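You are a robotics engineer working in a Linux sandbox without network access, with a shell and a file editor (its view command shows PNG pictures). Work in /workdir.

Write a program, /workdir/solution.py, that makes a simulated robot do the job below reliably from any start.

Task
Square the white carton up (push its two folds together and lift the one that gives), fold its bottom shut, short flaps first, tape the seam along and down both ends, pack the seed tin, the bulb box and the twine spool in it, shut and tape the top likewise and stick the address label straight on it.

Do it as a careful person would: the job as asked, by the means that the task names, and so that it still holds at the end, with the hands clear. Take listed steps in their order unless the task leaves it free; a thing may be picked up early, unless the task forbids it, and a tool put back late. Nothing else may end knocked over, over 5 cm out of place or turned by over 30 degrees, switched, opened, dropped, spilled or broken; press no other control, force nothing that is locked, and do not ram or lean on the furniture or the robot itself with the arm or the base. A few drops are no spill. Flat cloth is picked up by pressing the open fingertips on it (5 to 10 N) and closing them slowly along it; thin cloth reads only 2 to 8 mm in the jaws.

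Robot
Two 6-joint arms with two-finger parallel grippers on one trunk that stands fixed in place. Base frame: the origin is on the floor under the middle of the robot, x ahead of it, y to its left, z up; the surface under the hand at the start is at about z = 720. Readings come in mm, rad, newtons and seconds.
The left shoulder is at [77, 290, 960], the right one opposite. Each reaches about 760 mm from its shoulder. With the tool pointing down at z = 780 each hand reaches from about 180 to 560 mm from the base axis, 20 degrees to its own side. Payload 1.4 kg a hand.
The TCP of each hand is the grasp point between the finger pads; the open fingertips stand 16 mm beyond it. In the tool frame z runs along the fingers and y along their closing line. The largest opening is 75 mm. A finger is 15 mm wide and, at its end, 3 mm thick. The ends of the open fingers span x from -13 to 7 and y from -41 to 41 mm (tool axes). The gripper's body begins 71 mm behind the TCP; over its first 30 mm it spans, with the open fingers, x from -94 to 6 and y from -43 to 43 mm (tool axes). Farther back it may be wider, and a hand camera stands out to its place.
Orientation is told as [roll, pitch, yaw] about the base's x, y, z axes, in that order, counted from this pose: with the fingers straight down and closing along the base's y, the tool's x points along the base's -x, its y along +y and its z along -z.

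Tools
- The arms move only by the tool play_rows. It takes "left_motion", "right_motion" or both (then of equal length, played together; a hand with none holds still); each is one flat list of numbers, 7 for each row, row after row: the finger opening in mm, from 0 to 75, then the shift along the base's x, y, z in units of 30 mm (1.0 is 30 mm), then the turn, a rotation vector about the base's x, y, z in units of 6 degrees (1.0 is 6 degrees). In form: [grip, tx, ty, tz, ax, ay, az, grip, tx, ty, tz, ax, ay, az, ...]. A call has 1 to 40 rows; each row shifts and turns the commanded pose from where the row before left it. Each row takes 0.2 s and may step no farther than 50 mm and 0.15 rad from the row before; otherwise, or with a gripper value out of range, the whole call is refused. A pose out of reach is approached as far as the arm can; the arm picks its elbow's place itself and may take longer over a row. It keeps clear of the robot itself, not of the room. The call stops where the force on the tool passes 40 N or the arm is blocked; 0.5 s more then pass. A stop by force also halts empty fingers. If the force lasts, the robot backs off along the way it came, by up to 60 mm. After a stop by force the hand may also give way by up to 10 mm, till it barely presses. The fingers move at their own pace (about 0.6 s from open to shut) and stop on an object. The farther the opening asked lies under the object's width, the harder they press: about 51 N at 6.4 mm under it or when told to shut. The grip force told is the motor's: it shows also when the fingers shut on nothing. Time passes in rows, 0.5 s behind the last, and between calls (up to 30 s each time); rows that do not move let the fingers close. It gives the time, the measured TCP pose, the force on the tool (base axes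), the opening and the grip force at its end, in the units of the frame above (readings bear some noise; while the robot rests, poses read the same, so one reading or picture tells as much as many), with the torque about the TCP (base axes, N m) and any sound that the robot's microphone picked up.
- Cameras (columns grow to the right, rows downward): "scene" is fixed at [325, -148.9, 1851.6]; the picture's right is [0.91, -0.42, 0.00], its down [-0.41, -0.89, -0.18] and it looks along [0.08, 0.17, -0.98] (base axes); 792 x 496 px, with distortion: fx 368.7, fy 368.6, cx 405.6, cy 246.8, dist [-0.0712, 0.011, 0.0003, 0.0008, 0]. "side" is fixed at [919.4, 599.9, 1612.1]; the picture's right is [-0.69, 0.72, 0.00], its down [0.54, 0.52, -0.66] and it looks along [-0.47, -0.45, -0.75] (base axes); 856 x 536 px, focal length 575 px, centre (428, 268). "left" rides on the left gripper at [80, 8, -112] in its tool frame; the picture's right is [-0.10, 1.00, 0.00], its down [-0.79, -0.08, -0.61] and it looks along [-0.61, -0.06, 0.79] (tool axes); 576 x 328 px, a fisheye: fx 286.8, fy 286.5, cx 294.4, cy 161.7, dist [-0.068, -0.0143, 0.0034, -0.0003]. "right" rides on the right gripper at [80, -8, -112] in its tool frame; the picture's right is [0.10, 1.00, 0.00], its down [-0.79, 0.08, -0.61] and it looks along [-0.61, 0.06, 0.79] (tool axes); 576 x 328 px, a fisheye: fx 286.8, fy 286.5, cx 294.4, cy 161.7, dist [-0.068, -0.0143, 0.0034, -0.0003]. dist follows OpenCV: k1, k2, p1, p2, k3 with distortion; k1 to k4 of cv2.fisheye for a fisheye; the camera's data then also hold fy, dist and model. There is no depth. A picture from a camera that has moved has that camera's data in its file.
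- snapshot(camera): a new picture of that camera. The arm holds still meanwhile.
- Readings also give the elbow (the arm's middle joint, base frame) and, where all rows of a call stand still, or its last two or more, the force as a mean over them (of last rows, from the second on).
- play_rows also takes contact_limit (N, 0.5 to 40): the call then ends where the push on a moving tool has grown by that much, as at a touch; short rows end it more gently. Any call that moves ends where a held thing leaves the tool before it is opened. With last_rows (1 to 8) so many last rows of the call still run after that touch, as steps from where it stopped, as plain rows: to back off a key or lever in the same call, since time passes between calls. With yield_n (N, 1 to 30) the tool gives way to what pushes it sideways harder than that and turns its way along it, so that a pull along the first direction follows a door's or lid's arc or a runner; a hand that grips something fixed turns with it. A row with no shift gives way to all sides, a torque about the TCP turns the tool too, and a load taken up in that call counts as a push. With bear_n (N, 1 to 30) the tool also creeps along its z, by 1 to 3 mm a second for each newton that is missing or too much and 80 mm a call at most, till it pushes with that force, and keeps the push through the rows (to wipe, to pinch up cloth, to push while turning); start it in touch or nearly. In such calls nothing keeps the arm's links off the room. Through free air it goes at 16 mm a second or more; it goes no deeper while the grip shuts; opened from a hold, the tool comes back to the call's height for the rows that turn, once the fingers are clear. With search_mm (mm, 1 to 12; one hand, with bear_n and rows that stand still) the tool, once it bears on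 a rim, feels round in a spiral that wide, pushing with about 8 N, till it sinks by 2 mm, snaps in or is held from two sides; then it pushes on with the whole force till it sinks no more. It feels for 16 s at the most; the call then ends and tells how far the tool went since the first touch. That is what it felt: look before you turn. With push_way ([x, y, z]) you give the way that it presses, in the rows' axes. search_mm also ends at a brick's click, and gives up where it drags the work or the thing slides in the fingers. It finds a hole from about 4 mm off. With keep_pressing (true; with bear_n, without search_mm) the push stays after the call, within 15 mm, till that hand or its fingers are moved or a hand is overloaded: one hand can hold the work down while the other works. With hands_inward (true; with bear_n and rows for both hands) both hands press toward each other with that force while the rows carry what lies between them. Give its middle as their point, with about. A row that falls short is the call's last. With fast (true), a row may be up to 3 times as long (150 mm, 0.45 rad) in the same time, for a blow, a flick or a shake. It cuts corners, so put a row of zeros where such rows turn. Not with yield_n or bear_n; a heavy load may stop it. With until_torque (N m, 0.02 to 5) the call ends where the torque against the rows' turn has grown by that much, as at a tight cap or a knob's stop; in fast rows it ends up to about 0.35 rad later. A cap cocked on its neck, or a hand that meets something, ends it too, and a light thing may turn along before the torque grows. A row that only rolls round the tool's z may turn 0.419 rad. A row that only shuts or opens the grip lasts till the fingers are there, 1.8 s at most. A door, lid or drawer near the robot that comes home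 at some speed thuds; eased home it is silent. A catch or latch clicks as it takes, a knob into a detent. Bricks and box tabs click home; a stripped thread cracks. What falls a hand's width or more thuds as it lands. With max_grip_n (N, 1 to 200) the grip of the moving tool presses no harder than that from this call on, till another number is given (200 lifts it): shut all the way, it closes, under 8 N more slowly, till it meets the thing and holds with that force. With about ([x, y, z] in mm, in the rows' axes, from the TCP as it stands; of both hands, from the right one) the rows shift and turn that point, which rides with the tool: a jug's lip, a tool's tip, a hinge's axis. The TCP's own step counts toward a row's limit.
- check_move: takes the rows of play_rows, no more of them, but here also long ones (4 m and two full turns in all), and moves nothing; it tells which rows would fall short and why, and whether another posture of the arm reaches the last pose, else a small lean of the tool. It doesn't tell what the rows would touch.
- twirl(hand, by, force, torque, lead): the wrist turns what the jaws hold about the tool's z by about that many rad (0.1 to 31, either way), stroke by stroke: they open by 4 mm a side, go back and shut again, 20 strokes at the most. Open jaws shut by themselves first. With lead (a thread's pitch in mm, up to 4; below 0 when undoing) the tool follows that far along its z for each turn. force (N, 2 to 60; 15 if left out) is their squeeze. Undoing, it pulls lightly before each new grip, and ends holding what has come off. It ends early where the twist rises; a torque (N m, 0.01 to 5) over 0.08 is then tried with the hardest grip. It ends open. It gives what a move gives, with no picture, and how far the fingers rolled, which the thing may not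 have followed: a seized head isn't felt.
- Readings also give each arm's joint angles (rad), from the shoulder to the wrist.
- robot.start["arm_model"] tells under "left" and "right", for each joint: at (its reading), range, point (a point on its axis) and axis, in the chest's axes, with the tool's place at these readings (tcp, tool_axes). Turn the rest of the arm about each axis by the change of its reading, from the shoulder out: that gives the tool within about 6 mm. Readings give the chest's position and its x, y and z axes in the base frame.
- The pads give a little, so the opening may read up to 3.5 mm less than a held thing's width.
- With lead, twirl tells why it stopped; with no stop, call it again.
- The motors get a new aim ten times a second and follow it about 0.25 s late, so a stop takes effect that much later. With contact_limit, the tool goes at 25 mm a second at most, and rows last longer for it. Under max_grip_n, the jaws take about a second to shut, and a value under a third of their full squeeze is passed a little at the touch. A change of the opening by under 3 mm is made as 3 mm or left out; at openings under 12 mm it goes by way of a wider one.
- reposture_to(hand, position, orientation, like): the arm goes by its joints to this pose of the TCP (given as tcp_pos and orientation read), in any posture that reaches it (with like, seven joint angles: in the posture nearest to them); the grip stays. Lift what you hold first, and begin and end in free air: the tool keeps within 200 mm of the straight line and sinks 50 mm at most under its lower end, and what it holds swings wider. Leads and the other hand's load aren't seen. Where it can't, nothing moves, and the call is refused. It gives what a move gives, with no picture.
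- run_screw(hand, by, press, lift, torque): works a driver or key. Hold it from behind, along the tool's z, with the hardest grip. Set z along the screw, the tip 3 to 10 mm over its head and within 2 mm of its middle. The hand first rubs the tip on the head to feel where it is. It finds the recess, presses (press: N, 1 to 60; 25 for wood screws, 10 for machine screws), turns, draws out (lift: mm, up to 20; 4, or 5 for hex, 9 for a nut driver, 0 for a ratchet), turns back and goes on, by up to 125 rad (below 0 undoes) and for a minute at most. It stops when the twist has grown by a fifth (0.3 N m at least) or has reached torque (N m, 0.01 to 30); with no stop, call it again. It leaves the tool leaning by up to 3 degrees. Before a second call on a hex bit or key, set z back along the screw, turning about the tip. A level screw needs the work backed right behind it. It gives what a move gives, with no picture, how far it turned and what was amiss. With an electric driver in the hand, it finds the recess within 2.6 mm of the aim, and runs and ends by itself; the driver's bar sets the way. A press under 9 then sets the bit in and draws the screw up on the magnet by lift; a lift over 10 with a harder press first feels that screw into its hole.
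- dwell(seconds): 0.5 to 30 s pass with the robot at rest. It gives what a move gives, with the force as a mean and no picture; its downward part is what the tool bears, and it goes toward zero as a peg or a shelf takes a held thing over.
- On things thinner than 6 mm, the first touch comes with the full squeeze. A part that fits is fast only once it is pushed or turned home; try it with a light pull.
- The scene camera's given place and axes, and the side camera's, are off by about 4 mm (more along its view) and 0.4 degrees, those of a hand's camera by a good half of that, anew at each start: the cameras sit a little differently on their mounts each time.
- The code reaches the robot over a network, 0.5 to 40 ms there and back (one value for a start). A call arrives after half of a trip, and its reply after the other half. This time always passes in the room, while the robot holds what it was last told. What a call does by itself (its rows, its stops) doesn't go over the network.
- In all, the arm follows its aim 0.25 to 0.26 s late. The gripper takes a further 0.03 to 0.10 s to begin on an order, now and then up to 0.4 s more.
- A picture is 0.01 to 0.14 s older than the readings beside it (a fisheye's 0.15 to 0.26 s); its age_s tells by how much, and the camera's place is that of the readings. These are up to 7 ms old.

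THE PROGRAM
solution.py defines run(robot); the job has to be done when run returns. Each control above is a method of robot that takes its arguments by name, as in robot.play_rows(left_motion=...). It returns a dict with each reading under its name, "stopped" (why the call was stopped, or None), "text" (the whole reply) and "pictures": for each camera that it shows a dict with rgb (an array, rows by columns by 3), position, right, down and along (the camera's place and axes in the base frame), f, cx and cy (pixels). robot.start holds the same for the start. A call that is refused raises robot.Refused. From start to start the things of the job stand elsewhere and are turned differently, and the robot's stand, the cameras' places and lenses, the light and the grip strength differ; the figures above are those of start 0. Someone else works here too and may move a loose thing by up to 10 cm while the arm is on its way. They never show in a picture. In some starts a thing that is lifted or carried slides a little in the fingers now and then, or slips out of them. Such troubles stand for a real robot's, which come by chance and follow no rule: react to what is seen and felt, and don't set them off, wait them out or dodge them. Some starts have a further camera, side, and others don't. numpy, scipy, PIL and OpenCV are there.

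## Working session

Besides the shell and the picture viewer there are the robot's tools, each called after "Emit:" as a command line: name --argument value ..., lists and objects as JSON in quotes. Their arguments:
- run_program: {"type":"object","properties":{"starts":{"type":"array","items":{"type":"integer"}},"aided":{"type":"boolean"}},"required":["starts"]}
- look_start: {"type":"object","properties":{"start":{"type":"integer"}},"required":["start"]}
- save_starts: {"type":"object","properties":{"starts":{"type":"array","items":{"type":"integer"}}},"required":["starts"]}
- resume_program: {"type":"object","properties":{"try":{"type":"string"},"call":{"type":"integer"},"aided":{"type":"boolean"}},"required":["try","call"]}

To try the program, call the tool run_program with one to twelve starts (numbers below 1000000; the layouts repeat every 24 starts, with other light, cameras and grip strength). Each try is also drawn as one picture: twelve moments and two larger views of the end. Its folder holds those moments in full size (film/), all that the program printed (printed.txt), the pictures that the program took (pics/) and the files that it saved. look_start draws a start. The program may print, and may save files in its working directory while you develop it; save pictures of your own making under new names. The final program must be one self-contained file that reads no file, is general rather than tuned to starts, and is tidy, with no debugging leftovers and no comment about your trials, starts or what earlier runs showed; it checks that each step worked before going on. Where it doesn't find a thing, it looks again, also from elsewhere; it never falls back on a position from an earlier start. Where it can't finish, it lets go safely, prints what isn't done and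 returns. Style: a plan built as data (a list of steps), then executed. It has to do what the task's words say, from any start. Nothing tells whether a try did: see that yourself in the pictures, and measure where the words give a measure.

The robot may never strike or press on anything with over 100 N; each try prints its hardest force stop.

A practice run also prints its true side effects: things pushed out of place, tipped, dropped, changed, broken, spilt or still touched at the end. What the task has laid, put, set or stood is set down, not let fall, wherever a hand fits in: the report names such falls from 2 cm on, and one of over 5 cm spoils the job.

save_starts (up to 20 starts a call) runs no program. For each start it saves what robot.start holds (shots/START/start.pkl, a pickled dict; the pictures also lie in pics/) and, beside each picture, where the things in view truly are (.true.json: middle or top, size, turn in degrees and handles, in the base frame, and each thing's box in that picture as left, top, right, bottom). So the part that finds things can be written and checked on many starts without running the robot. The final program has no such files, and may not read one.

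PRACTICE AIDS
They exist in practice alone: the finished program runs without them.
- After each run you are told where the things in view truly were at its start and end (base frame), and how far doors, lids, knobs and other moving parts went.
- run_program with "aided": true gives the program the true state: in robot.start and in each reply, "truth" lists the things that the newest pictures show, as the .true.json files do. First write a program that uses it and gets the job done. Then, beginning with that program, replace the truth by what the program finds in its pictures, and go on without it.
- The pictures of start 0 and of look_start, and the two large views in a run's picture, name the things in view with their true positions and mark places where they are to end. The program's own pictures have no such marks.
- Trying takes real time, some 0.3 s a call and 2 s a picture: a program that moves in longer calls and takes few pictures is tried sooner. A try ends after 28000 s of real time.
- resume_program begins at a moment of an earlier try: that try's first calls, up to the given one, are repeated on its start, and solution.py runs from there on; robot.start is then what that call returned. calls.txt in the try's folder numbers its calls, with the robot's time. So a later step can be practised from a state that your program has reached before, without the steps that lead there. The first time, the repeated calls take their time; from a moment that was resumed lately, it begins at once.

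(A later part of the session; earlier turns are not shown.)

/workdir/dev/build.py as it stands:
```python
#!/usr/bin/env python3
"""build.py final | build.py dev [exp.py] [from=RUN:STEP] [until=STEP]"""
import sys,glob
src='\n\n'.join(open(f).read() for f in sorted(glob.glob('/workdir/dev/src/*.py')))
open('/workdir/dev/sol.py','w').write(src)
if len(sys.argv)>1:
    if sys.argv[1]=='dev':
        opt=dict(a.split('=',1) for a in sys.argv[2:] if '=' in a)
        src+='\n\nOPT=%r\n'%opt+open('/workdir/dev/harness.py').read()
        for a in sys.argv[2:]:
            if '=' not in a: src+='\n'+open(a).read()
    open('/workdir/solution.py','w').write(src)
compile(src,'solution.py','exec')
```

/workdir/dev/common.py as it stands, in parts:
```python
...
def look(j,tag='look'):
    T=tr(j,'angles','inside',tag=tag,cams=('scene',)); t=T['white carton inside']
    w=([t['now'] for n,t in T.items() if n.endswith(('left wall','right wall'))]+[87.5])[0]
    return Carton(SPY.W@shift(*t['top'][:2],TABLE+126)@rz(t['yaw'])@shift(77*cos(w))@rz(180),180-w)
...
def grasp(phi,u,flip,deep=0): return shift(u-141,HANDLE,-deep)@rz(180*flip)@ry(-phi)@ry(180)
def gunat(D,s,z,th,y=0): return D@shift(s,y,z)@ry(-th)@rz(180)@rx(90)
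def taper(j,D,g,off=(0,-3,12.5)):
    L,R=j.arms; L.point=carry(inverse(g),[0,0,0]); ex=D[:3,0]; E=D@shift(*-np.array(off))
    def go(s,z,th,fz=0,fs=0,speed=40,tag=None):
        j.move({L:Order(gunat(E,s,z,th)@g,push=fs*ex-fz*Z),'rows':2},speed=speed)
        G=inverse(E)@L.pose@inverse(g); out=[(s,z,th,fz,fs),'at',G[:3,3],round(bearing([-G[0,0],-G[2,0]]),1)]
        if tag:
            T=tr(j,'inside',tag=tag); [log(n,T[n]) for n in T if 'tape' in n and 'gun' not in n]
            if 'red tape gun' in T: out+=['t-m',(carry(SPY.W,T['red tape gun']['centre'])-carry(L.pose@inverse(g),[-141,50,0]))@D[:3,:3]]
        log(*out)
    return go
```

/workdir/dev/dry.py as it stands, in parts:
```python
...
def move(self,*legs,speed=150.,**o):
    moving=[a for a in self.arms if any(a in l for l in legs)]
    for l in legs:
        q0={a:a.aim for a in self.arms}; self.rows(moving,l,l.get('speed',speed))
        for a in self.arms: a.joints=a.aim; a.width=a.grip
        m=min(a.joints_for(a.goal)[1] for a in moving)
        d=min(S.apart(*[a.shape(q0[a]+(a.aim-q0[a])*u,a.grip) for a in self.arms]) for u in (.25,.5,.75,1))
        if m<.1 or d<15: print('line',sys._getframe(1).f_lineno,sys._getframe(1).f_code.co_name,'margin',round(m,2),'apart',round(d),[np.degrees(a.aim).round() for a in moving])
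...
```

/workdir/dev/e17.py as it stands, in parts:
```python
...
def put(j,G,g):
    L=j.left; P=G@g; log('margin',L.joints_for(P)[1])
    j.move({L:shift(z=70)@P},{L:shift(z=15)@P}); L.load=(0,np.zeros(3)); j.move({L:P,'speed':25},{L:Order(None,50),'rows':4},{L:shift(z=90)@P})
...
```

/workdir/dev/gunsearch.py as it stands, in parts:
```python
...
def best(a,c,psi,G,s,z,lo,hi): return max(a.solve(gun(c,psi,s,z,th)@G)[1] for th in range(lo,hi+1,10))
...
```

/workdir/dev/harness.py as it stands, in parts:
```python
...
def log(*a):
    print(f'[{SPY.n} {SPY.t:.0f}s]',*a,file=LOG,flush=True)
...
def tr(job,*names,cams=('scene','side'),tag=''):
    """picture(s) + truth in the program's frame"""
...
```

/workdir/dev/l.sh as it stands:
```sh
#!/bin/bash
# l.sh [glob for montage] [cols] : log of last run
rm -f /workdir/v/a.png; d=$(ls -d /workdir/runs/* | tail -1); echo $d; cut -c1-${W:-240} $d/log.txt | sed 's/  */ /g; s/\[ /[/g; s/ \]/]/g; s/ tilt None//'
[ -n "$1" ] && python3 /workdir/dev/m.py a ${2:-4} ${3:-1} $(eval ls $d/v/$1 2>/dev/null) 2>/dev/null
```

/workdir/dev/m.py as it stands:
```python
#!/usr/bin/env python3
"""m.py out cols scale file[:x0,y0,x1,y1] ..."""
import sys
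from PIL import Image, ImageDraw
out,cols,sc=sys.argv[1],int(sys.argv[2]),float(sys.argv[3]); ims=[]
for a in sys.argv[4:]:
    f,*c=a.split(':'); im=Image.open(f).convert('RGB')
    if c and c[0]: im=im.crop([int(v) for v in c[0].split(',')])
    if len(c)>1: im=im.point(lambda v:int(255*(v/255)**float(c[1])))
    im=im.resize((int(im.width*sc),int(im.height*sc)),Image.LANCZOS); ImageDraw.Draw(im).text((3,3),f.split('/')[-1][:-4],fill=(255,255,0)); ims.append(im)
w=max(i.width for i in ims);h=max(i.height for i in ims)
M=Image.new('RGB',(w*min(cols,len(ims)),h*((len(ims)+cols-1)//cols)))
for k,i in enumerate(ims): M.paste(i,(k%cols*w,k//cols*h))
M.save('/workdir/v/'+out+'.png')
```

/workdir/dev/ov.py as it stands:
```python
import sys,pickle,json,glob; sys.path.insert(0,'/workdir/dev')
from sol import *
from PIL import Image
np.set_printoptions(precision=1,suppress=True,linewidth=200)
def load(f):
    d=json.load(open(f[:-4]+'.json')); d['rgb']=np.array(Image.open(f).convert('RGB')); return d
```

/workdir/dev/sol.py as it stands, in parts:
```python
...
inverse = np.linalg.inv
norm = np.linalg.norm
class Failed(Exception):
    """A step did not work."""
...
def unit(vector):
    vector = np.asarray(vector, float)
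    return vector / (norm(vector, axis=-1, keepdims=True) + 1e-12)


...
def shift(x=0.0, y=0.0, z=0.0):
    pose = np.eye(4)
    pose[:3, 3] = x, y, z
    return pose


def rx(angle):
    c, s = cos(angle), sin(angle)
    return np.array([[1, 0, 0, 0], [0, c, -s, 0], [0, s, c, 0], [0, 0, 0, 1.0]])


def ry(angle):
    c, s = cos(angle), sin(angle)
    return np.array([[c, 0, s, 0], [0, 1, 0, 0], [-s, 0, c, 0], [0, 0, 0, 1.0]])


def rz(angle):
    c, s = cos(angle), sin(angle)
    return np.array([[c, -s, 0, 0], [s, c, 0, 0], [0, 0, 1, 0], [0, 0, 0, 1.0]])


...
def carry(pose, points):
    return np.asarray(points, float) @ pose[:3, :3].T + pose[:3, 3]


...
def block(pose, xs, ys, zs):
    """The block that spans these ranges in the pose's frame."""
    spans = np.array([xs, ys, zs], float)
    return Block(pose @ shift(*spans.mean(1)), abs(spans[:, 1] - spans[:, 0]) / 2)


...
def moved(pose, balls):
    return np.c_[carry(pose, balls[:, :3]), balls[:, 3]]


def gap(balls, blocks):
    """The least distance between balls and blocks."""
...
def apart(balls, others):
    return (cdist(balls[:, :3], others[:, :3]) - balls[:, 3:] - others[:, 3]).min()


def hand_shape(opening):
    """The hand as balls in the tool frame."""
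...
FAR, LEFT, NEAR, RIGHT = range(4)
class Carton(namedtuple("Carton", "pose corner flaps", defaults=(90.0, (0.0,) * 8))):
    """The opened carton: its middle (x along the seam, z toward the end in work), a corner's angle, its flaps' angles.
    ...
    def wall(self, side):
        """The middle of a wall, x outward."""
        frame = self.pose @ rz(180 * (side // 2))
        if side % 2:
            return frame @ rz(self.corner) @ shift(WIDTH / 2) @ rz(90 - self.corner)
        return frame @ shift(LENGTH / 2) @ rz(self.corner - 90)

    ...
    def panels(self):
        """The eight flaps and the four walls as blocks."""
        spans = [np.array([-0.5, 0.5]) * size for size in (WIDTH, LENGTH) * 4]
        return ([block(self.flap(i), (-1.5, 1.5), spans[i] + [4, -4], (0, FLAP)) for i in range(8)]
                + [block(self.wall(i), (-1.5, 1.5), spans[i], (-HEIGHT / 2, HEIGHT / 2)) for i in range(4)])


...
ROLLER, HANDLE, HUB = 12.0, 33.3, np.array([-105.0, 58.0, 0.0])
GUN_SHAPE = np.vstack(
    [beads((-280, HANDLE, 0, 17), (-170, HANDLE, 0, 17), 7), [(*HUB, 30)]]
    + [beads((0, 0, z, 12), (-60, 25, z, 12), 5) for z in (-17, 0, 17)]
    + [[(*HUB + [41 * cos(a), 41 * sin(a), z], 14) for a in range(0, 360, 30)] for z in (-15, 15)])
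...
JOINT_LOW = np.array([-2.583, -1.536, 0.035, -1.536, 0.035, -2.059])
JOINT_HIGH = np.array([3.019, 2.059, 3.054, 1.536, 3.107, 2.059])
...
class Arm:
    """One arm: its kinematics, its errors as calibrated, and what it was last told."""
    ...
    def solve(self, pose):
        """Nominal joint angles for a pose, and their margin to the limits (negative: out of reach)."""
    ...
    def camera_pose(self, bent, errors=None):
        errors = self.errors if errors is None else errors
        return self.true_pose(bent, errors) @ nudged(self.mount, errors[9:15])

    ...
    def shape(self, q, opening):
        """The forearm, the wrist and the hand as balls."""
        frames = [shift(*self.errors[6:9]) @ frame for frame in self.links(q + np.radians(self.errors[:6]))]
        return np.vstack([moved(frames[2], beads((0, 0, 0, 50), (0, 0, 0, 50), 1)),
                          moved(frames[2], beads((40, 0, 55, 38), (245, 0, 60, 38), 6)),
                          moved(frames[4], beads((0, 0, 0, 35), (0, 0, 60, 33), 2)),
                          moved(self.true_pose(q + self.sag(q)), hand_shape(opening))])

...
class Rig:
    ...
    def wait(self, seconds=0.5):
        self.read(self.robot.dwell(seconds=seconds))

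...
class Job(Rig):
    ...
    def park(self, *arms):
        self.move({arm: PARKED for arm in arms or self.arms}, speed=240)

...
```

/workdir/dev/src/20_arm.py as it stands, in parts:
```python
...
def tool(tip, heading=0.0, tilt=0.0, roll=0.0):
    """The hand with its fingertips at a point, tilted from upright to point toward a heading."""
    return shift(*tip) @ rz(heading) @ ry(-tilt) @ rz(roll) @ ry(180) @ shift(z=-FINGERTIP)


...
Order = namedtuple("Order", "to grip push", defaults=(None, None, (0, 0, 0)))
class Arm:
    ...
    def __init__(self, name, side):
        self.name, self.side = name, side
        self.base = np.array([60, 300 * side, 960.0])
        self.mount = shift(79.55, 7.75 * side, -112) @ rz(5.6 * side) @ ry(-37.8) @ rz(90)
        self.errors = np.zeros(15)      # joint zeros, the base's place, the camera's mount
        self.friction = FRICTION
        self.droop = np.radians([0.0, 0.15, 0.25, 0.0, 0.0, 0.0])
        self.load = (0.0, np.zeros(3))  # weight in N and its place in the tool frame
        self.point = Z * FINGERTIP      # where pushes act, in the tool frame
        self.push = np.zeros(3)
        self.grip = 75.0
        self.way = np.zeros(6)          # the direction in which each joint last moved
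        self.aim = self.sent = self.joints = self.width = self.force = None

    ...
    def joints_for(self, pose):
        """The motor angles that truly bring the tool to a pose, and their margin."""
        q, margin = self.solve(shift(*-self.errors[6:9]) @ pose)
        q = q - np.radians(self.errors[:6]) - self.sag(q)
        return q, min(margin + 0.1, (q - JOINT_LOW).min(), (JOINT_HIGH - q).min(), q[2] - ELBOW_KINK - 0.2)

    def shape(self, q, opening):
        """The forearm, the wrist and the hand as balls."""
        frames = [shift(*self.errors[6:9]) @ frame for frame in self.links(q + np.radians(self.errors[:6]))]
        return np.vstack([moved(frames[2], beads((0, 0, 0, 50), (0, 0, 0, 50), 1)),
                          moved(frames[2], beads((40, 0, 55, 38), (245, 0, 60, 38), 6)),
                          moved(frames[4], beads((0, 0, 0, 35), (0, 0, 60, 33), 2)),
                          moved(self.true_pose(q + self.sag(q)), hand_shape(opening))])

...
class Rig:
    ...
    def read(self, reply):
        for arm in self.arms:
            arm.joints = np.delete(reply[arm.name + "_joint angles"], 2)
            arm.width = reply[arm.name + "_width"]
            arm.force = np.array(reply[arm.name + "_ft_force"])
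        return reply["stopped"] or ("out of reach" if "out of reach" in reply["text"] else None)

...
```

Emit:
resume_program --try "065_start9" --call 219 --aided true

```text
start 9: the program ran to its end; ended at 422 s after 35 calls; force stops 0; side effects: gc carton back bottom is still touched; gc carton front bottom is still touched; gc gun is still touched; picture: runs/066_start9/film.png
truly, at the start (base frame, mm): white carton middle [463.0, 48.0, 722.0], turned -80.0 degrees; seed tin middle [467.0, -377.0, 734.0], turned -94.0 degrees; white carton inside top [419.0, 40.0, 798.0], turned -80.0 degrees; bulb box middle [556.0, -482.0, 740.0], turned -179.0 degrees; twine spool middle [499.0, 547.0, 740.0], turned 79.0 degrees; address label middle [635.0, -251.0, 795.0], turned -99.0 degrees; red tape gun middle [598.0, 292.0, 749.0], turned 7.0 degrees
truly, at the end (base frame, mm): white carton middle [456.0, 68.0, 846.0], turned -133.0 degrees; seed tin middle [467.0, -377.0, 734.0], turned -94.0 degrees; white carton inside top [512.0, 16.0, 891.0], turned -133.0 degrees; bulb box middle [556.0, -482.0, 740.0], turned -179.0 degrees; twine spool middle [499.0, 547.0, 740.0], turned 79.0 degrees; address label middle [635.0, -251.0, 795.0], turned -99.0 degrees; white carton right bottom flap middle [466.0, -35.0, 893.0], turned to 90.0 degrees (shut 90.0, open 0.0); red tape gun middle [647.0, 159.0, 1126.0], turned -129.0 degrees; white carton right wall middle [440.0, -63.0, 846.0], turned to 89.9 degrees (shut 90.0, open 0.0); white carton front bottom flap middle [484.0, 42.0, 897.0], turned to 90.3 degrees (shut 90.0, open 0.0); white carton back bottom flap middle [541.0, -10.0, 897.0], turned to 90.3 degrees (shut 90.0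, open 0.0); white carton back wall middle [569.0, -36.0, 846.0], turned to 90.1 degrees (shut 90.0, open 0.0); white carton right top flap middle [440.0, -63.0, 762.0], turned to 0.0 degrees (shut 90.0, open 0.0); white carton left bottom flap middle [559.0, 66.0, 893.0], turned to 90.0 degrees (shut 90.0, open 0.0); white carton front top flap middle [456.0, 68.0, 758.0], turned to 0.8 degrees (shut 90.0, open 0.0); white carton back top flap middle [568.0, -36.0, 758.0], turned to 1.0 degrees (shut 90.0, open 0.0)
truly, parts that move: white carton front bottom flap turns from 90 (shut) to 0 (open) degrees: 60.3 at the start, 45.3 to 90.3 on the way, 90.3 at the end; white carton back bottom flap turns from 90 (shut) to 0 (open) degrees: 60.2 at the start, 43.9 to 90.3 on the way, 90.3 at the end; white carton right bottom flap turns from 90 (shut) to 0 (open) degrees: 87.7 at the start, 86.4 to 90 on the way, 90 at the end; white carton left bottom flap turns from 90 (shut) to 0 (open) degrees: 87.7 at the start, 86.6 to 90 on the way, 90 at the end; white carton back wall turns from 90 (shut) to 0 (open) degrees: 90.1 at the start, 90.1 to 90.1 on the way, 90.1 at the end; white carton right wall turns from 90 (shut) to 0 (open) degrees: 89.9 at the start, 89.9 to 89.9 on the way, 89.9 at the end; white carton front top flap turns from 90 (shut) to 0 (open) degrees: 0.9 at the start, 0.8 to 1.4 on the way, 0.8 at the end; white carton back top flap turns from 90 (shut) to 0 (open) degrees: 1.1 at the start, 0.7 to 1.4 on the way, 1 at the end
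```

```bash
cd /workdir; dev/l.sh '*{side,left}.png' 4 0.7 | grep -v ' tip\[\|margin'
```

```text
/workdir/runs/066_start9
[219 380s] == step 13 tape
[221 389s] (20, 60, 45, 0, 0) at [18.5 2.1 63.1] 44.6
[222 390s] (20, 30, 45, 0, 0) at [21.1 0.8 30.4] 45.0
[223 390s] #0 cam
[224 392s] (20, 16, 45, 0, 0) at [21.9 -0.3 19.5] 45.3
[225 393s] (20, 13, 45, 0, 0) at [22.8 -1.5 16.6] 45.4
[226 394s] (20, 12, 45, 2, 0) at [22.7 -2.3 15.2] 45.6
[227 396s] TEXT ['heard: rip']
[227 396s] (60, 12, 45, 2, 0) at [57.8 -2.8 15.2] 45.3
[228 399s] (105, 12, 30, 2, 0) at [106.2 -3.4 12.] 30.9
[229 400s] TEXT ['heard: snap']
[231 400s] #1 edge | inside [505.8 17.2 891.] yaw -133.0 
[231 400s] (125, 8, 25, 1, 0) at [126.6 -2.5 0.2] 26.9 t-m [3. -3.5 13.5]
[232 402s] (128, -10, 20, 0, 0) at [125.2 -2.5 -11.3] 20.4
[233 404s] (120, -25, 20, 0, -1) at [120.2 1.1 -20.6] 19.9
[236 405s] #2 down | inside [505.8 17.2 891.] yaw -133.0 
[236 405s] (120, -50, 20, 0, -2) at [116. 1.6 -45.] 18.9 t-m [4.6 -4.3 12.1]
[237 408s] (120, -50, 35, 0, -2) at [116.1 4.3 -52.4] 33.6
[238 409s] (120, -50, 45, 0, -2) at [116.5 2.9 -51.4] 43.6
[241 411s] #3 cut | inside [505.8 17.2 891.] yaw -133.0 
[241 411s] (120, -50, 55, 0, -2) at [118.6 3.3 -52.9] 53.5 t-m [2.8 -4.4 12.8]
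[244 412s] #4 cut | inside [505.8 17.2 891.] yaw -133.0 
[244 412s] (120, -50, 65, 0, -2) at [124.5 -1.5 -44.5] 64.5 t-m [2.3 -3.5 12.7]
[247 415s] #5 cut | inside [505.8 17.2 891.] yaw -133.0 
[247 415s] (120, -50, 75, 0, -2) at [129.2 -5.6 -36.9] 75.4 t-m [0.4 -4.2 12.9]
[250 418s] #6 off | inside [505.8 17.2 891.] yaw -133.0 
[250 418s] (160, -45, 65, 0, 0) at [163. -2.8 -44.1] 66.2 t-m [-0.7 -3.4 14.9]
[253 422s] #7 up | inside [505.8 17.2 891.] yaw -133.0 
[253 422s] (160, 80, 55, 0, 0) at [162.9 -4.9 83.6] 56.6 t-m [-2. -1.1 14.2]
[254 422s] #8 cam
[254 422s] == end 14
```

View /workdir/v/a.png

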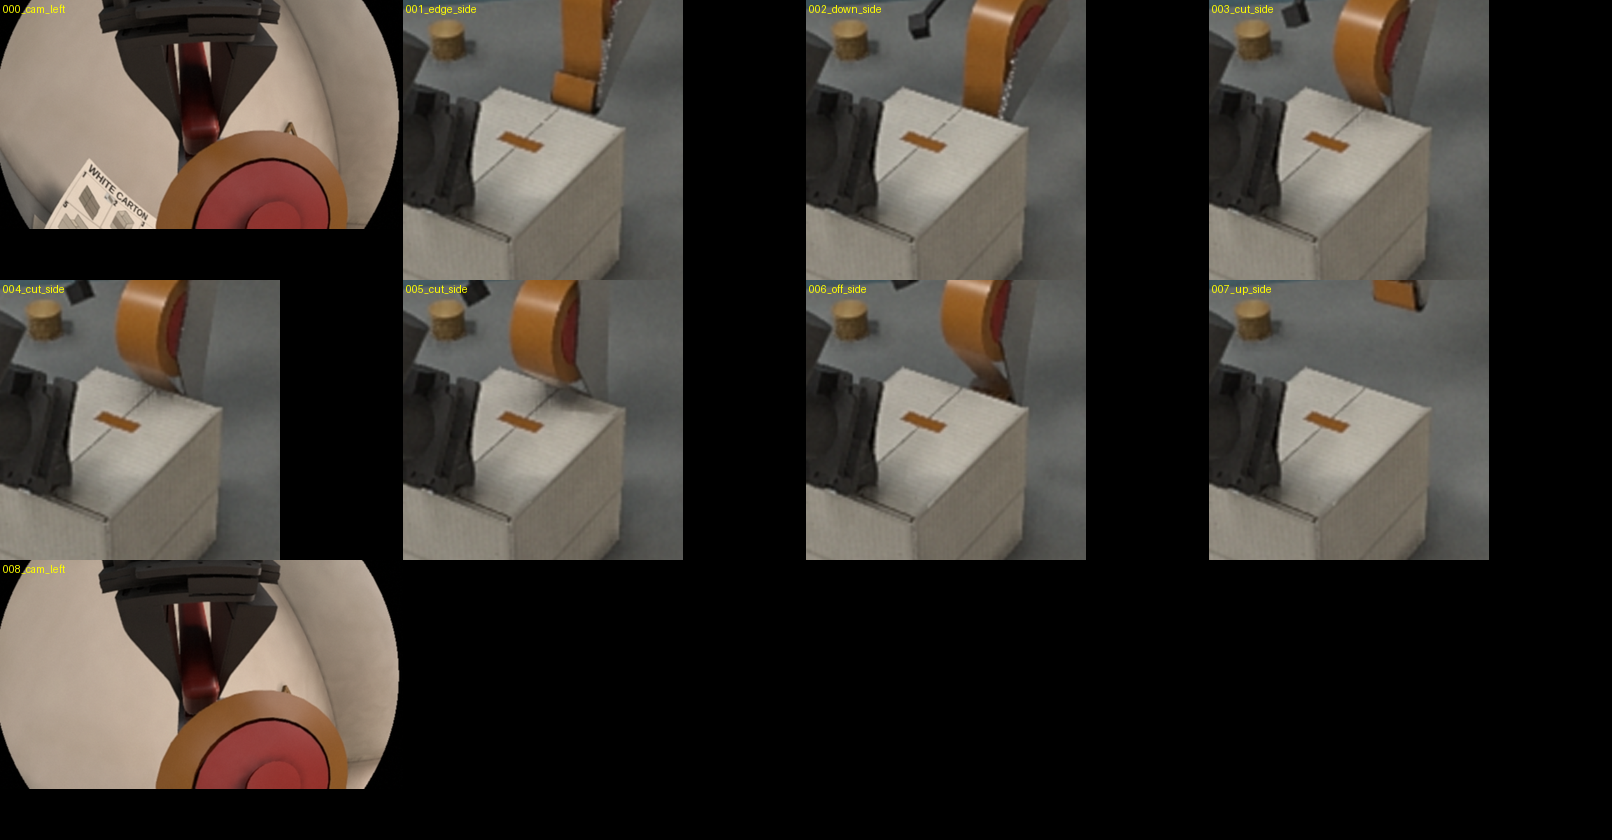

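```bash
cd /workdir
python3 - <<'E'
p='/workdir/dev/src/20_arm.py'; s=open(p).read()
s=s.replace("        self.point = Z","        self.held = np.zeros((0, 4))    # the shape of what the hand holds\n        self.point = Z")
s=s.replace("hand_shape(opening))])","np.vstack([hand_shape(opening), self.held]))])")
open(p,'w').write(s)
E
sed -i 's/L,R=j.arms; L.point=carry(inverse(g),\[0,0,0\]); ex/L,R=j.arms; L.held=moved(inverse(g),GUN_SHAPE); L.point=carry(inverse(g),[0,0,0]); ex/' dev/common.py
cat > dev/e19.py <<'E'
FOCUS=[520,30,880]; FOCUS_R=170
def finish(go):
    go(60,12,45,5); go(100,12,25,5); go(118,10,22,4,speed=20); go(122,-5,20,1,-1,tag='edge'); go(120,-15,20,0,-4,speed=20); go(120,-52,20,0,-5,tag='down')
    for th in (35,45,55,65): go(120,-52,th,0,-4)
    go(160,-45,60,tag='off'); go(160,80,55,speed=100,tag='up')
def tape(j):
    L,R=j.arms; C=Carton(*j.C); D=C.seam; g=grasp(-5,-45,1); go=taper(j,D,g,(3,-3,10))
    j.move({L:L.joints_for(gunat(D,100,110,40,100)@g)[0]}); go(20,60,45,speed=100); go(20,20,45)
    go(20,12,45,5,speed=15); finish(go)
def second(j):
    L,R=j.arms; C=Carton(*j.C); D=C.seam; g=grasp(-5,-45,1); go=taper(j,D,g,(3,-3,10))
    H=lambda z:D@tool((0,-62,z),55,60)
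    j.move({R:shift(z=40)@R.goal},{R:Order(H(30),0)},{R:Order(H(1),push=-13*Z),'speed':25})
    go(-150,70,80,speed=120); go(-140,-50,80,speed=100); go(-120,-50,80,0,5,speed=15,tag='first'); go(-120,-5,80,0,5); go(-116,9,80,3,3); go(-105,12,75,5,0,tag='over'); finish(go)
    j.move({R:H(50)}); j.park(R); tr(j,'angles',tag='end')
STEPS=[('x',None)]*13+[('tape',tape),('second',second)]
E
python3 dev/build.py dev dev/common.py dev/e19.py from=065_start9:13; python3 dev/dry.py
```

```text
EXC
['[219 380s] EXC [\'File "/workdir/solution.py", line 398, in follow\', \'path = np.array([self.aim] + self.leg(self.aim, self.aim if order.to is None else order.to, count))\', \'File "/workdir/solution.py", line 386, in leg\', \'raise Failed(f"the {self.name} hand cannot reach {target[:3, 3].round()}")\', \'solution.Failed: the right hand cannot reach [554. -39. 934.]\']\n']
```

```bash
cd /workdir; cat > dev/s7.py <<'E'
from ov import *
import itertools
L,R=Arm('left',1),Arm('right',-1)
def grasp(phi,u,flip): return shift(u-141,HANDLE,0)@rz(180*flip)@ry(-phi)@ry(180)
def gun(D,s,z,th): return D@shift(s,0,z)@ry(-th)@rz(180)@rx(90)
BODY=[block(np.eye(4),(-100,153),(-400,400),(800,955))]
g=grasp(-5,-45,1); L.held=moved(inverse(g),GUN_SHAPE)
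for cx,cy,psi in ((507,17,47),(480,20,45),(480,20,35),(480,-20,40),(480,60,40),(480,40,28)):
    m=[]
    for top in (824,899):
        D=shift(cx,cy,top)@rz(psi); k=9
        for s,z,th in ((-140,-55,80),(-110,5,80),(20,5,45),(125,0,22),(125,-55,20),(125,-55,60),(150,50,55)):
            q,kk=L.solve(gun(D,s,z,th)@g); k=min(k,kk,gap(L.shape(q,21),BODY)/100)
        m.append(round(float(k),2))
    obs={}
    for top in (824,899):
        D=shift(cx,cy,top)@rz(psi)
        obs[top]=np.vstack([L.shape(L.solve(gun(D,s,z,th)@g)[0],21) for s,z,th in ((-140,-50,75),(-120,12,70),(-80,12,55),(-40,12,45),(0,12,45),(40,12,45),(80,12,30))])
    res=[]
    for s,b,t in itertools.product((-60,-30,0,30,60),range(30,91,15),range(35,81,15)):
        dd=999;kk=9
        for top in (899,824):
            D=shift(cx,cy,top)@rz(psi); q,k=R.solve(D@shift(s,-60)@tool((0,0,0),b,t,0)); kk=min(kk,k)
            if k<0.15: dd=-9;break
            dd=min(dd,apart(R.shape(q,0),obs[top]))
        res.append((round(float(dd)),round(float(kk),2),s,b,t))
    print(cx,cy,psi,m,sorted(res)[-3:])
E
cd dev; python3 s7.py
```

```text
507 17 47 [0.51, 0.57] [(34, 0.23, 30, 45, 80), (36, 0.16, -60, 45, 80), (36, 0.26, 60, 45, 80)]
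480 20 45 [0.52, 0.53] [(36, 0.19, -60, 45, 80), (36, 0.3, 60, 45, 80), (37, 0.21, -60, 60, 65)]
480 20 35 [-0.12, -0.06] [(36, 0.42, -60, 60, 65), (36, 0.45, 60, 45, 80), (37, 0.15, -60, 60, 80)]
480 -20 40 [0.34, 0.4] [(35, 0.3, 60, 45, 80), (36, 0.19, -60, 45, 80), (37, 0.32, -60, 60, 65)]
480 60 40 [0.22, 0.28] [(36, 0.42, -60, 60, 65), (36, 0.44, 60, 45, 80), (37, 0.19, 60, 60, 80)]
480 40 28 [-0.73, -0.67] [(36, 0.4, -60, 75, 65), (36, 0.42, -60, 45, 80), (36, 0.5, -60, 60, 65)]
```

```bash
cd /workdir; sed -i 's/tool((0,-62,z),55,60)/tool((0,-60,z),42,72)/' dev/e19.py; python3 dev/build.py dev dev/common.py dev/e19.py from=065_start9:13; python3 dev/dry.py
```

```text
line 773 go margin 1.26 apart -10 [array([ 49.,   4., 103., -12.,  95.,  11.])]
line 773 go margin 0.76 apart 9 [array([  3.,  33.,  88., -27.,  45.,  43.])]
[]
```

Emit:
resume_program --try "065_start9" --call 219 --aided true

```text
start 9: the program ran to its end; ended at 470 s after 59 calls; force stops 0; side effects: gc gun is still touched; picture: runs/067_start9/film.png
truly, at the start (base frame, mm): white carton middle [463.0, 48.0, 722.0], turned -80.0 degrees; seed tin middle [467.0, -377.0, 734.0], turned -94.0 degrees; white carton inside top [419.0, 40.0, 798.0], turned -80.0 degrees; bulb box middle [556.0, -482.0, 740.0], turned -179.0 degrees; twine spool middle [499.0, 547.0, 740.0], turned 79.0 degrees; address label middle [635.0, -251.0, 795.0], turned -99.0 degrees; red tape gun middle [598.0, 292.0, 749.0], turned 7.0 degrees
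truly, at the end (base frame, mm): white carton middle [634.0, 126.0, 846.0], turned -170.0 degrees; seed tin middle [467.0, -377.0, 734.0], turned -94.0 degrees; white carton inside top [647.0, 51.0, 891.0], turned -170.0 degrees; bulb box middle [556.0, -482.0, 740.0], turned -179.0 degrees; twine spool middle [499.0, 547.0, 740.0], turned 79.0 degrees; address label middle [635.0, -251.0, 795.0], turned -99.0 degrees; red tape gun middle [645.0, 159.0, 1127.0], turned -130.0 degrees; white carton front bottom flap middle [641.0, 89.0, 897.0], turned to 90.2 degrees (shut 90.0, open 0.0); white carton left bottom flap middle [715.0, 62.0, 893.0], turned to 89.9 degrees (shut 90.0, open 0.0); white carton back bottom flap middle [654.0, 12.0, 897.0], turned to 90.2 degrees (shut 90.0, open 0.0); white carton right bottom flap middle [580.0, 39.0, 893.0], turned to 89.9 degrees (shut 90.0, open 0.0); white carton right wall middle [542.0, 32.0, 846.0], turned to 89.8 degrees (shut 90.0, open 0.0); white carton back wall middle [660.0, -25.0, 846.0], turned to 90.2 degrees (shut 90.0, open 0.0); white carton front top flap middle [634.0, 127.0, 758.0], turned to -1.0 degrees (shut 90.0, open 0.0); white carton right top flap middle [542.0, 33.0, 762.0], turned to 0.0 degrees (shut 90.0, open 0.0); white carton back top flap middle [660.0, -26.0, 758.0], turned to -0.7 degrees (shut 90.0, open 0.0)
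truly, parts that move: white carton right bottom flap turns from 90 (shut) to 0 (open) degrees: 90 at the start, 89.9 to 90 on the way, 89.9 at the end; white carton right wall turns from 90 (shut) to 0 (open) degrees: 89.9 at the start, 89.8 to 89.9 on the way, 89.8 at the end; white carton front bottom flap turns from 90 (shut) to 0 (open) degrees: 90.3 at the start, 90.2 to 90.3 on the way, 90.2 at the end; white carton back bottom flap turns from 90 (shut) to 0 (open) degrees: 90.3 at the start, 90.2 to 90.3 on the way, 90.2 at the end; white carton back wall turns from 90 (shut) to 0 (open) degrees: 90.1 at the start, 90.1 to 90.2 on the way, 90.2 at the end; white carton right top flap turns from 90 (shut) to 0 (open) degrees: 0 at the start, 0 to 0 on the way, 0 at the end; white carton left bottom flap turns from 90 (shut) to 0 (open) degrees: 90 at the start, 89.9 to 90 on the way, 89.9 at the end; white carton front top flap turns from 90 (shut) to 0 (open) degrees: 1 at the start, -1 to 1 on the way, -1 at the end
```

```bash
cd /workdir; dev/l.sh '*{up,first,over,end}_side.png' 5 0.7 | grep -v ' tip\[\|margin'
```

```text
/workdir/runs/067_start9
[219 380s] == step 13 tape
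[221 389s] (20, 60, 45, 0, 0) at [19.7 1.9 63.8] 44.9
[222 391s] (20, 20, 45, 0, 0) at [21. 0.8 21.2] 45.1
[223 392s] TEXT ['heard: rip']
[223 392s] (20, 12, 45, 5, 0) at [24.2 -0.5 12.5] 46.0
[224 394s] TEXT ['heard: rip']
[224 394s] (60, 12, 45, 5, 0) at [55.9 -1.8 11.5] 45.3
[225 397s] TEXT ['heard: rip, rip']
[225 397s] (100, 12, 25, 5, 0) at [94.5 -1.6 11.1] 24.9
[226 399s] (118, 10, 22, 4, 0) at [122.7 0. -18.9] 24.2
[229 400s] #0 edge | inside [505.8 17.2 891.] yaw -133.0 
[229 400s] (122, -5, 20, 1, -1) at [120.2 -2.7 -15.7] 21.3 t-m [4.5 -3.4 12.4]
[230 402s] (120, -15, 20, 0, -4) at [113.5 -1. -12.4] 19.6
[233 404s] #1 down | inside [502.8 14.2 894.] yaw -133.0 
[233 404s] (120, -52, 20, 0, -5) at [112.8 -1.3 -42.3] 19.2 t-m [6.9 -4. 13.2]
[234 406s] TEXT ['heard: rip']
[234 406s] (120, -52, 35, 0, -4) at [114.7 4.9 -54.7] 33.0
[235 408s] (120, -52, 45, 0, -4) at [115.4 4.3 -54.4] 43.1
[236 409s] TEXT ['heard: snap']
[236 409s] (120, -52, 55, 0, -4) at [114.8 3.9 -50.2] 52.9
[237 411s] (120, -52, 65, 0, -4) at [121.7 -1.6 -42.2] 63.9
[240 413s] #2 off | inside [505.8 17.2 891.] yaw -133.0 
[240 413s] (160, -45, 60, 0, 0) at [161.8 -1.2 -43.2] 60.7 t-m [-0.8 -3.8 14.3]
[243 415s] #3 up | inside [505.8 17.2 891.] yaw -133.0 
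[243 415s] (160, 80, 55, 0, 0) at [167. -8.2 88.4] 57.5 t-m [-3.5 -0.2 12.4]
[243 415s] == step 14 second
[245 424s] (-150, 70, 80, 0, 0) at [-152.9 -0.3 67.8] 79.6
[246 426s] (-140, -50, 80, 0, 0) at [-141.4 6.2 -59.6] 80.2
[249 428s] #4 first | inside [505.8 17.2 891.] yaw -133.0 
[249 428s] (-120, -50, 80, 0, 5) at [-110.4 1.9 -57.] 82.2 t-m [-7.6 -3.8 9.]
[250 431s] TEXT ['heard: rip, rip']
[250 431s] (-120, -5, 80, 0, 5) at [-109.6 2.4 -11.5] 81.9
[251 432s] (-116, 9, 80, 3, 3) at [-111.3 20.6 -21.6] 81.8
[254 433s] #5 over | inside [505.8 17.2 891.] yaw -133.0 
[254 433s] (-105, 12, 75, 5, 0) at [-113.9 39.2 -33.4] 74.4 t-m [-4.7 -4.3 9.3]
[255 440s] (60, 12, 45, 5, 0) at [6.2 30.3 -4.4] 38.1
[256 444s] (100, 12, 25, 5, 0) at [54.2 29.6 7.] 19.8
[257 446s] (118, 10, 22, 4, 0) at [104.1 7.1 10.2] 20.4
[260 447s] #6 edge | inside [640.9 53.1 891.] yaw -170.0 
[260 447s] (122, -5, 20, 1, -1) at [107.1 2.7 11.6] 17.6 t-m [3.2 -2.7 12.6]
[261 449s] (120, -15, 20, 0, -4) at [97.9 5.2 11.6] 15.9
[264 450s] #7 down | inside [640.9 53.1 891.] yaw -170.0 
[264 450s] (120, -52, 20, 0, -5) at [86.8 7.2 10.1] 9.4 t-m [5.7 -3.9 14.1]
[265 453s] (120, -52, 35, 0, -4) at [72.8 10. 11.7] 23.8
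[266 454s] (120, -52, 45, 0, -4) at [67.4 7.7 12.] 34.8
[267 456s] (120, -52, 55, 0, -4) at [63.4 3.2 11.2] 45.4
[268 457s] (120, -52, 65, 0, -4) at [69.2 -13.5 11.3] 59.1
[271 460s] #8 off | inside [640.9 52.1 891.] yaw -170.0 
[271 460s] (160, -45, 60, 0, 0) at [159.5 -24.7 9.5] 61.7 t-m [-2.9 -2.2 17.1]
[274 462s] #9 up | inside [640.9 52.1 891.] yaw -170.0 
[274 462s] (160, 80, 55, 0, 0) at [164.9 -5.4 82.] 56.7 t-m [-3.5 -0.4 14.2]
[278 470s] #10 end bb=90.2 bt=-0.7 bw=90.2 fb=90.2 ft=-1 lb=89.9 rb=89.9 rw=89.8
[278 470s] == end 15
```

View /workdir/v/a.png

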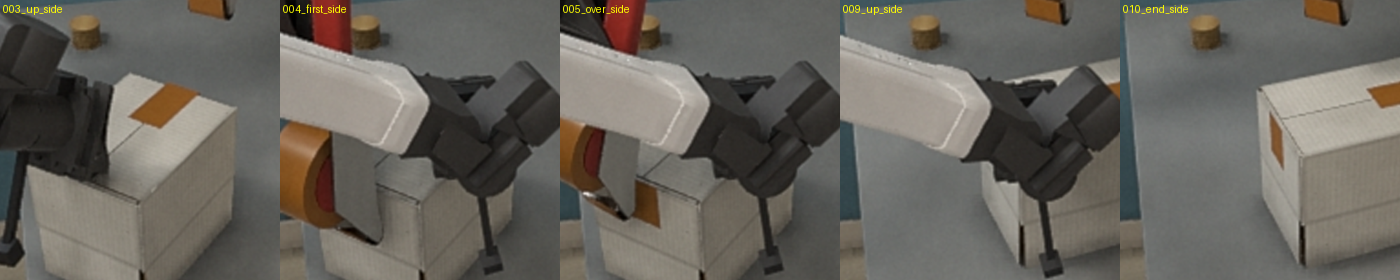

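```bash
cd /workdir
cat > dev/e19.py <<'E'
FOCUS=[520,30,880]; FOCUS_R=170
def finish(go):
    go(60,12,45,5); go(104,12,25,5); go(104,14,25); go(126,14,20); go(126,-6,20); go(120,-6,20,0,-5,speed=20); go(120,-30,20,0,-5); go(120,-55,20,0,-5)
    for th in (35,48,60): go(120,-52,th,0,-4)
    go(160,-45,60); go(160,80,55,speed=100,tag='up')
def peek(j,C):
    L,R=j.arms; rng=np.random.default_rng(0); best=(0,); W=C.wall(FAR); home=L.aim
    for _ in range(6000):
        q=home+rng.normal(size=6)*[.4,.4,.4,.6,.8,.8]
        if (q<JOINT_LOW+.1).any() or (q>JOINT_HIGH-.1).any() or q[2]<.6: continue
        K=L.camera_pose(q); p=carry(inverse(K),W[:3,3]); e=unit(carry(inverse(W),K[:3,3]))
        if p[2]>0 and .35<p[0]/p[2]<1.1 and abs(p[1]/p[2])<.4 and e[0]>best[0] and all(gap(L.shape(home+(q-home)*u,21),C.panels()+[block(np.eye(4),(0,2000),(-900,900),(0,800)),block(np.eye(4),(720,2000),(-250,280),(0,1000))])>15 for u in (.3,.6,1)): best=(e[0],q)
    log('peek',best); j.move({L:best[1]}); j.wait(); tr(j,cams=('left',),tag='peek'); j.move({L:home})
def tape(j):
    L,R=j.arms; C=Carton(*j.C); D=C.seam; g=grasp(-5,-45,1); go=taper(j,D,g,(3,-3,11))
    j.move({L:L.joints_for(gunat(D,100,110,40,100)@g)[0]}); go(20,60,45,speed=100); go(20,20,45)
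    go(20,12,45,5,speed=15); finish(go); peek(j,C)
def second(j):
    L,R=j.arms; C=Carton(*j.C); D=C.seam; g=grasp(-5,-45,1); go=taper(j,D,g,(-3,-3,11))
    H=lambda z:D@tool((-55,-60,z),48,75)
    j.move({R:shift(z=40)@R.goal},{R:Order(H(30),0)},{R:Order(H(1),push=-15*Z),'speed':25})
    go(-140,70,70,speed=120); go(-135,-45,75,speed=100); go(-120,-45,75,0,5,speed=15,tag='first'); go(-120,0,75,0,5); go(-124,0,75); go(-124,18,70); go(-103,18,60); go(-103,12,60,5,tag='over'); go(-70,12,45,5); finish(taper(j,D,g,(3,-3,11)))
    j.move({R:H(50)}); j.park(R); tr(j,'angles',tag='end'); peek(j,C)
STEPS=[('x',None)]*13+[('tape',tape),('second',second)]
E
python3 dev/build.py dev dev/common.py dev/e19.py from=065_start9:13; python3 dev/dry.py; grep peek /tmp/dry/log.txt
```

```text
[]
[219 380s] peek (np.float64(0.24197451392926522), array([-0.1,  0.9,  0.8,  0.5,  0.4,  1.7]))
[219 380s] peek (np.float64(0.24197451392926522), array([-0.1,  0.9,  0.8,  0.5,  0.4,  1.7]))
```

Emit:
resume_program --try "065_start9" --call 219 --aided true

```text
start 9: the program ran to its end; ended at 492 s after 60 calls; force stops 0; side effects: gc gun is still touched; picture: runs/068_start9/film.png
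truly, at the start (base frame, mm): white carton middle [463.0, 48.0, 722.0], turned -80.0 degrees; seed tin middle [467.0, -377.0, 734.0], turned -94.0 degrees; white carton inside top [419.0, 40.0, 798.0], turned -80.0 degrees; bulb box middle [556.0, -482.0, 740.0], turned -179.0 degrees; twine spool middle [499.0, 547.0, 740.0], turned 79.0 degrees; address label middle [635.0, -251.0, 795.0], turned -99.0 degrees; red tape gun middle [598.0, 292.0, 749.0], turned 7.0 degrees
truly, at the end (base frame, mm): white carton middle [768.0, 177.0, 846.0], turned 169.0 degrees; seed tin middle [467.0, -377.0, 734.0], turned -94.0 degrees; white carton inside top [753.0, 102.0, 891.0], turned 169.0 degrees; bulb box middle [556.0, -482.0, 740.0], turned -179.0 degrees; twine spool middle [499.0, 547.0, 740.0], turned 79.0 degrees; address label middle [635.0, -251.0, 795.0], turned -99.0 degrees; red tape gun middle [647.0, 165.0, 1120.0], turned -131.0 degrees; white carton right bottom flap middle [686.0, 115.0, 893.0], turned to 89.9 degrees (shut 90.0, open 0.0); white carton front bottom flap middle [761.0, 139.0, 897.0], turned to 90.2 degrees (shut 90.0, open 0.0); white carton back bottom flap middle [745.0, 64.0, 897.0], turned to 90.3 degrees (shut 90.0, open 0.0); white carton right wall middle [648.0, 122.0, 846.0], turned to 89.8 degrees (shut 90.0, open 0.0); white carton left bottom flap middle [820.0, 88.0, 893.0], turned to 89.9 degrees (shut 90.0, open 0.0); white carton back wall middle [738.0, 26.0, 846.0], turned to 90.2 degrees (shut 90.0, open 0.0); white carton right top flap middle [648.0, 122.0, 762.0], turned to 0.0 degrees (shut 90.0, open 0.0); white carton front top flap middle [768.0, 177.0, 758.0], turned to 0.1 degrees (shut 90.0, open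 0.0); white carton back top flap middle [738.0, 26.0, 758.0], turned to 0.1 degrees (shut 90.0, open 0.0)
truly, parts that move: white carton right bottom flap turns from 90 (shut) to 0 (open) degrees: 90 at the start, 89.9 to 90 on the way, 89.9 at the end; white carton right wall turns from 90 (shut) to 0 (open) degrees: 89.9 at the start, 89.8 to 89.9 on the way, 89.8 at the end; white carton front bottom flap turns from 90 (shut) to 0 (open) degrees: 90.3 at the start, 90.2 to 90.3 on the way, 90.2 at the end; white carton back bottom flap turns from 90 (shut) to 0 (open) degrees: 90.3 at the start, 90.3 to 90.3 on the way, 90.3 at the end; white carton back wall turns from 90 (shut) to 0 (open) degrees: 90.1 at the start, 90.1 to 90.2 on the way, 90.2 at the end; white carton right top flap turns from 90 (shut) to 0 (open) degrees: 0 at the start, 0 to 0 on the way, 0 at the end; white carton left bottom flap turns from 90 (shut) to 0 (open) degrees: 90 at the start, 89.9 to 90 on the way, 89.9 at the end; white carton front top flap turns from 90 (shut) to 0 (open) degrees: 1 at the start, 0.1 to 1 on the way, 0.1 at the end
```

```bash
cd /workdir; dev/l.sh '*{up_side,over_side,end_side,end_scene,peek_left}.png' 4 0.7 | grep -v ' tip\[\|margin' | sed 's/^\[[0-9]* [0-9]*s\] //' | tr '\n' ';'
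```

```text
/workdir/runs/068_start9;== step 13 tape;(20, 60, 45, 0, 0) at [18.9 2.8 64.2] 44.8;(20, 20, 45, 0, 0) at [22.1 0.1 21.1] 44.9;TEXT ['heard: rip'];(20, 12, 45, 5, 0) at [24.1 0.1 12.8] 46.0;TEXT ['heard: rip'];(60, 12, 45, 5, 0) at [55.3 -2.3 12.1] 45.0;TEXT ['heard: rip'];(104, 12, 25, 5, 0) at [98.2 -2.5 11.] 25.3;(104, 14, 25, 0, 0) at [100.6 -2.1 16.] 25.3;(126, 14, 20, 0, 0) at [125.9 -3.7 13.2] 21.3;(126, -6, 20, 0, 0) at [125.6 -2.3 -2.4] 21.0;(120, -6, 20, 0, -5) at [112.4 2.6 -5.5] 18.2;TEXT ['heard: rip'];(120, -30, 20, 0, -5) at [110.4 2.1 -20.3] 18.1;(120, -55, 20, 0, -5) at [113.2 0.9 -43.2] 18.7;(120, -52, 35, 0, -4) at [114.1 4.1 -54.5] 33.1;(120, -52, 48, 0, -4) at [114.8 3.5 -52.8] 46.1;TEXT ['heard: snap'];(120, -52, 60, 0, -4) at [116. 1. -44.2] 58.0;(160, -45, 60, 0, 0) at [160.4 -2.1 -41.1] 60.4;#0 up | inside [505.8 17.2 891.] yaw -133.0 ;(160, 80, 55, 0, 0) at [162.3 -6.6 84.6] 56.5 t-m [-2.2 -0.6 11.8];peek (np.float64(0.24197451392926522), array([-0.1, 0.9, 0.8, 0.5, 0.4, 1.7]));#1 peek;== step 14 second;(-140, 70, 70, 0, 0) at [-143.3 -0.1 71.6] 69.7;(-135, -45, 75, 0, 0) at [-131.7 6.5 -52.8] 75.0;#2 first | inside [506.8 17.2 891.] yaw -133.0 ;(-120, -45, 75, 0, 5) at [-116.5 2.2 -51.1] 76.5 t-m [-7.3 -3.2 10.9];TEXT ['heard: rip'];(-120, 0, 75, 0, 5) at [-115.7 2.5 -6.7] 76.4;(-124, 0, 75, 0, 0) at [-119.8 2.4 -4.5] 75.9;(-124, 18, 70, 0, 0) at [-120.6 -0.8 15.] 71.2;(-103, 18, 60, 0, 0) at [-105.5 0.9 15.4] 60.2;TEXT ['heard: rip'];#3 over | inside [506.8 17.2 891.] yaw -133.0 ;(-103, 12, 60, 5, 0) at [-121.3 20. -15.9] 57.6 t-m [-2.8 -3. 8.];(-70, 12, 45, 5, 0) at [-116.3 31.9 -10.6] 40.6;TEXT ['heard: snap'];(60, 12, 45, 5, 0) at [51.8 16.4 -21.8] 44.6;(104, 12, 25, 5, 0) at [100.7 7.9 -15.8] 26.9;(104, 14, 25, 0, 0) at [98.2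 4.2 4.9] 24.5;(126, 14, 20, 0, 0) at [126.2 -3.4 13.8] 21.1;(126, -6, 20, 0, 0) at [123.8 -2.2 4.4] 20.5;(120, -6, 20, 0, -5) at [93.1 4.6 1.] 16.8;(120, -30, 20, 0, -5) at [86.7 8.3 -10.5] 14.9;(120, -55, 20, 0, -5) at [82.6 10.6 -14.] 13.8;(120, -52, 35, 0, -4) at [77.7 19. -36.4] 27.9;(120, -52, 48, 0, -4) at [74.2 14.6 -48.8] 40.6;(120, -52, 60, 0, -4) at [70.9 12.3 -53.4] 52.6;(160, -45, 60, 0, 0) at [147.6 2.7 -44.7] 58.6;#4 up | inside [746.9 103. 891.] yaw 169.0 ;(160, 80, 55, 0, 0) at [165.7 -8.3 89.4] 57.3 t-m [-2.9 -0.3 11.5];#5 end bb=90.3 bw=90.2 fb=90.2 lb=89.9 lw=89.8 rb=89.9 rw=89.8;peek (np.float64(0.24197451392926522), array([-0.1, 0.9, 0.8, 0.5, 0.4, 1.7]));#6 peek;== end 15;
```

View /workdir/v/a.png

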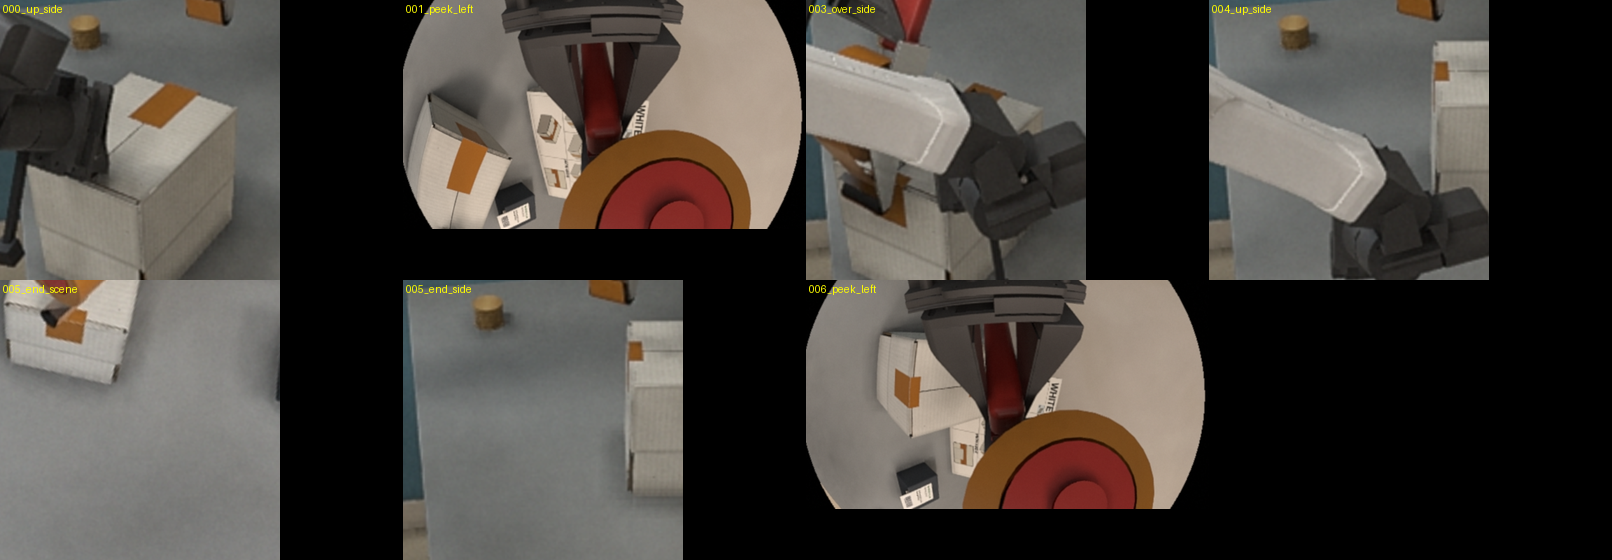

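```bash
cd /workdir; grep '== step' runs/068_start9/log.txt
python3 - <<'E'
p='/workdir/dev/e19.py'; s=open(p).read()
s=s.replace("go(-103,18,60); go(-103,12,60,5,tag='over'); go(-70,12,45,5)","go(-86,18,50); go(-86,12,50,5,tag='over'); go(-50,12,45,5)").replace("tag='end'); peek(j,C)","tag='end')")
s=s.replace("STEPS=","""def away(j):
    L,R=j.arms; g2=grasp(-5,-45,1); G2=shift(505,400,749)@rz(-62)@shift(191,-HANDLE)
    j.move({L:L.joints_for(shift(-80,20,170)@G2@g2)[0]}); put(j,G2,g2); L.held=np.zeros((0,4)); L.point=16*Z; j.park(); look(j)
STEPS=""").replace("('second',second)]","('second',second),('away',away)]")
open(p,'w').write(s)
p='/workdir/dev/common.py'; s=open(p).read()
s=s.replace("        log(*out)","        if tag or fz or fs: log(*out)\n        if norm(G[:3,3]-[s,0,z])>22: raise Failed('off')")
open(p,'w').write(s)
E
python3 dev/build.py dev dev/common.py dev/e17.py dev/e19.py from=068_start9:14; python3 dev/dry.py 'look=lambda *a,**k:0'
```

```text
[219 380s] == step 13 tape
[242 426s] == step 14 second
[]
```

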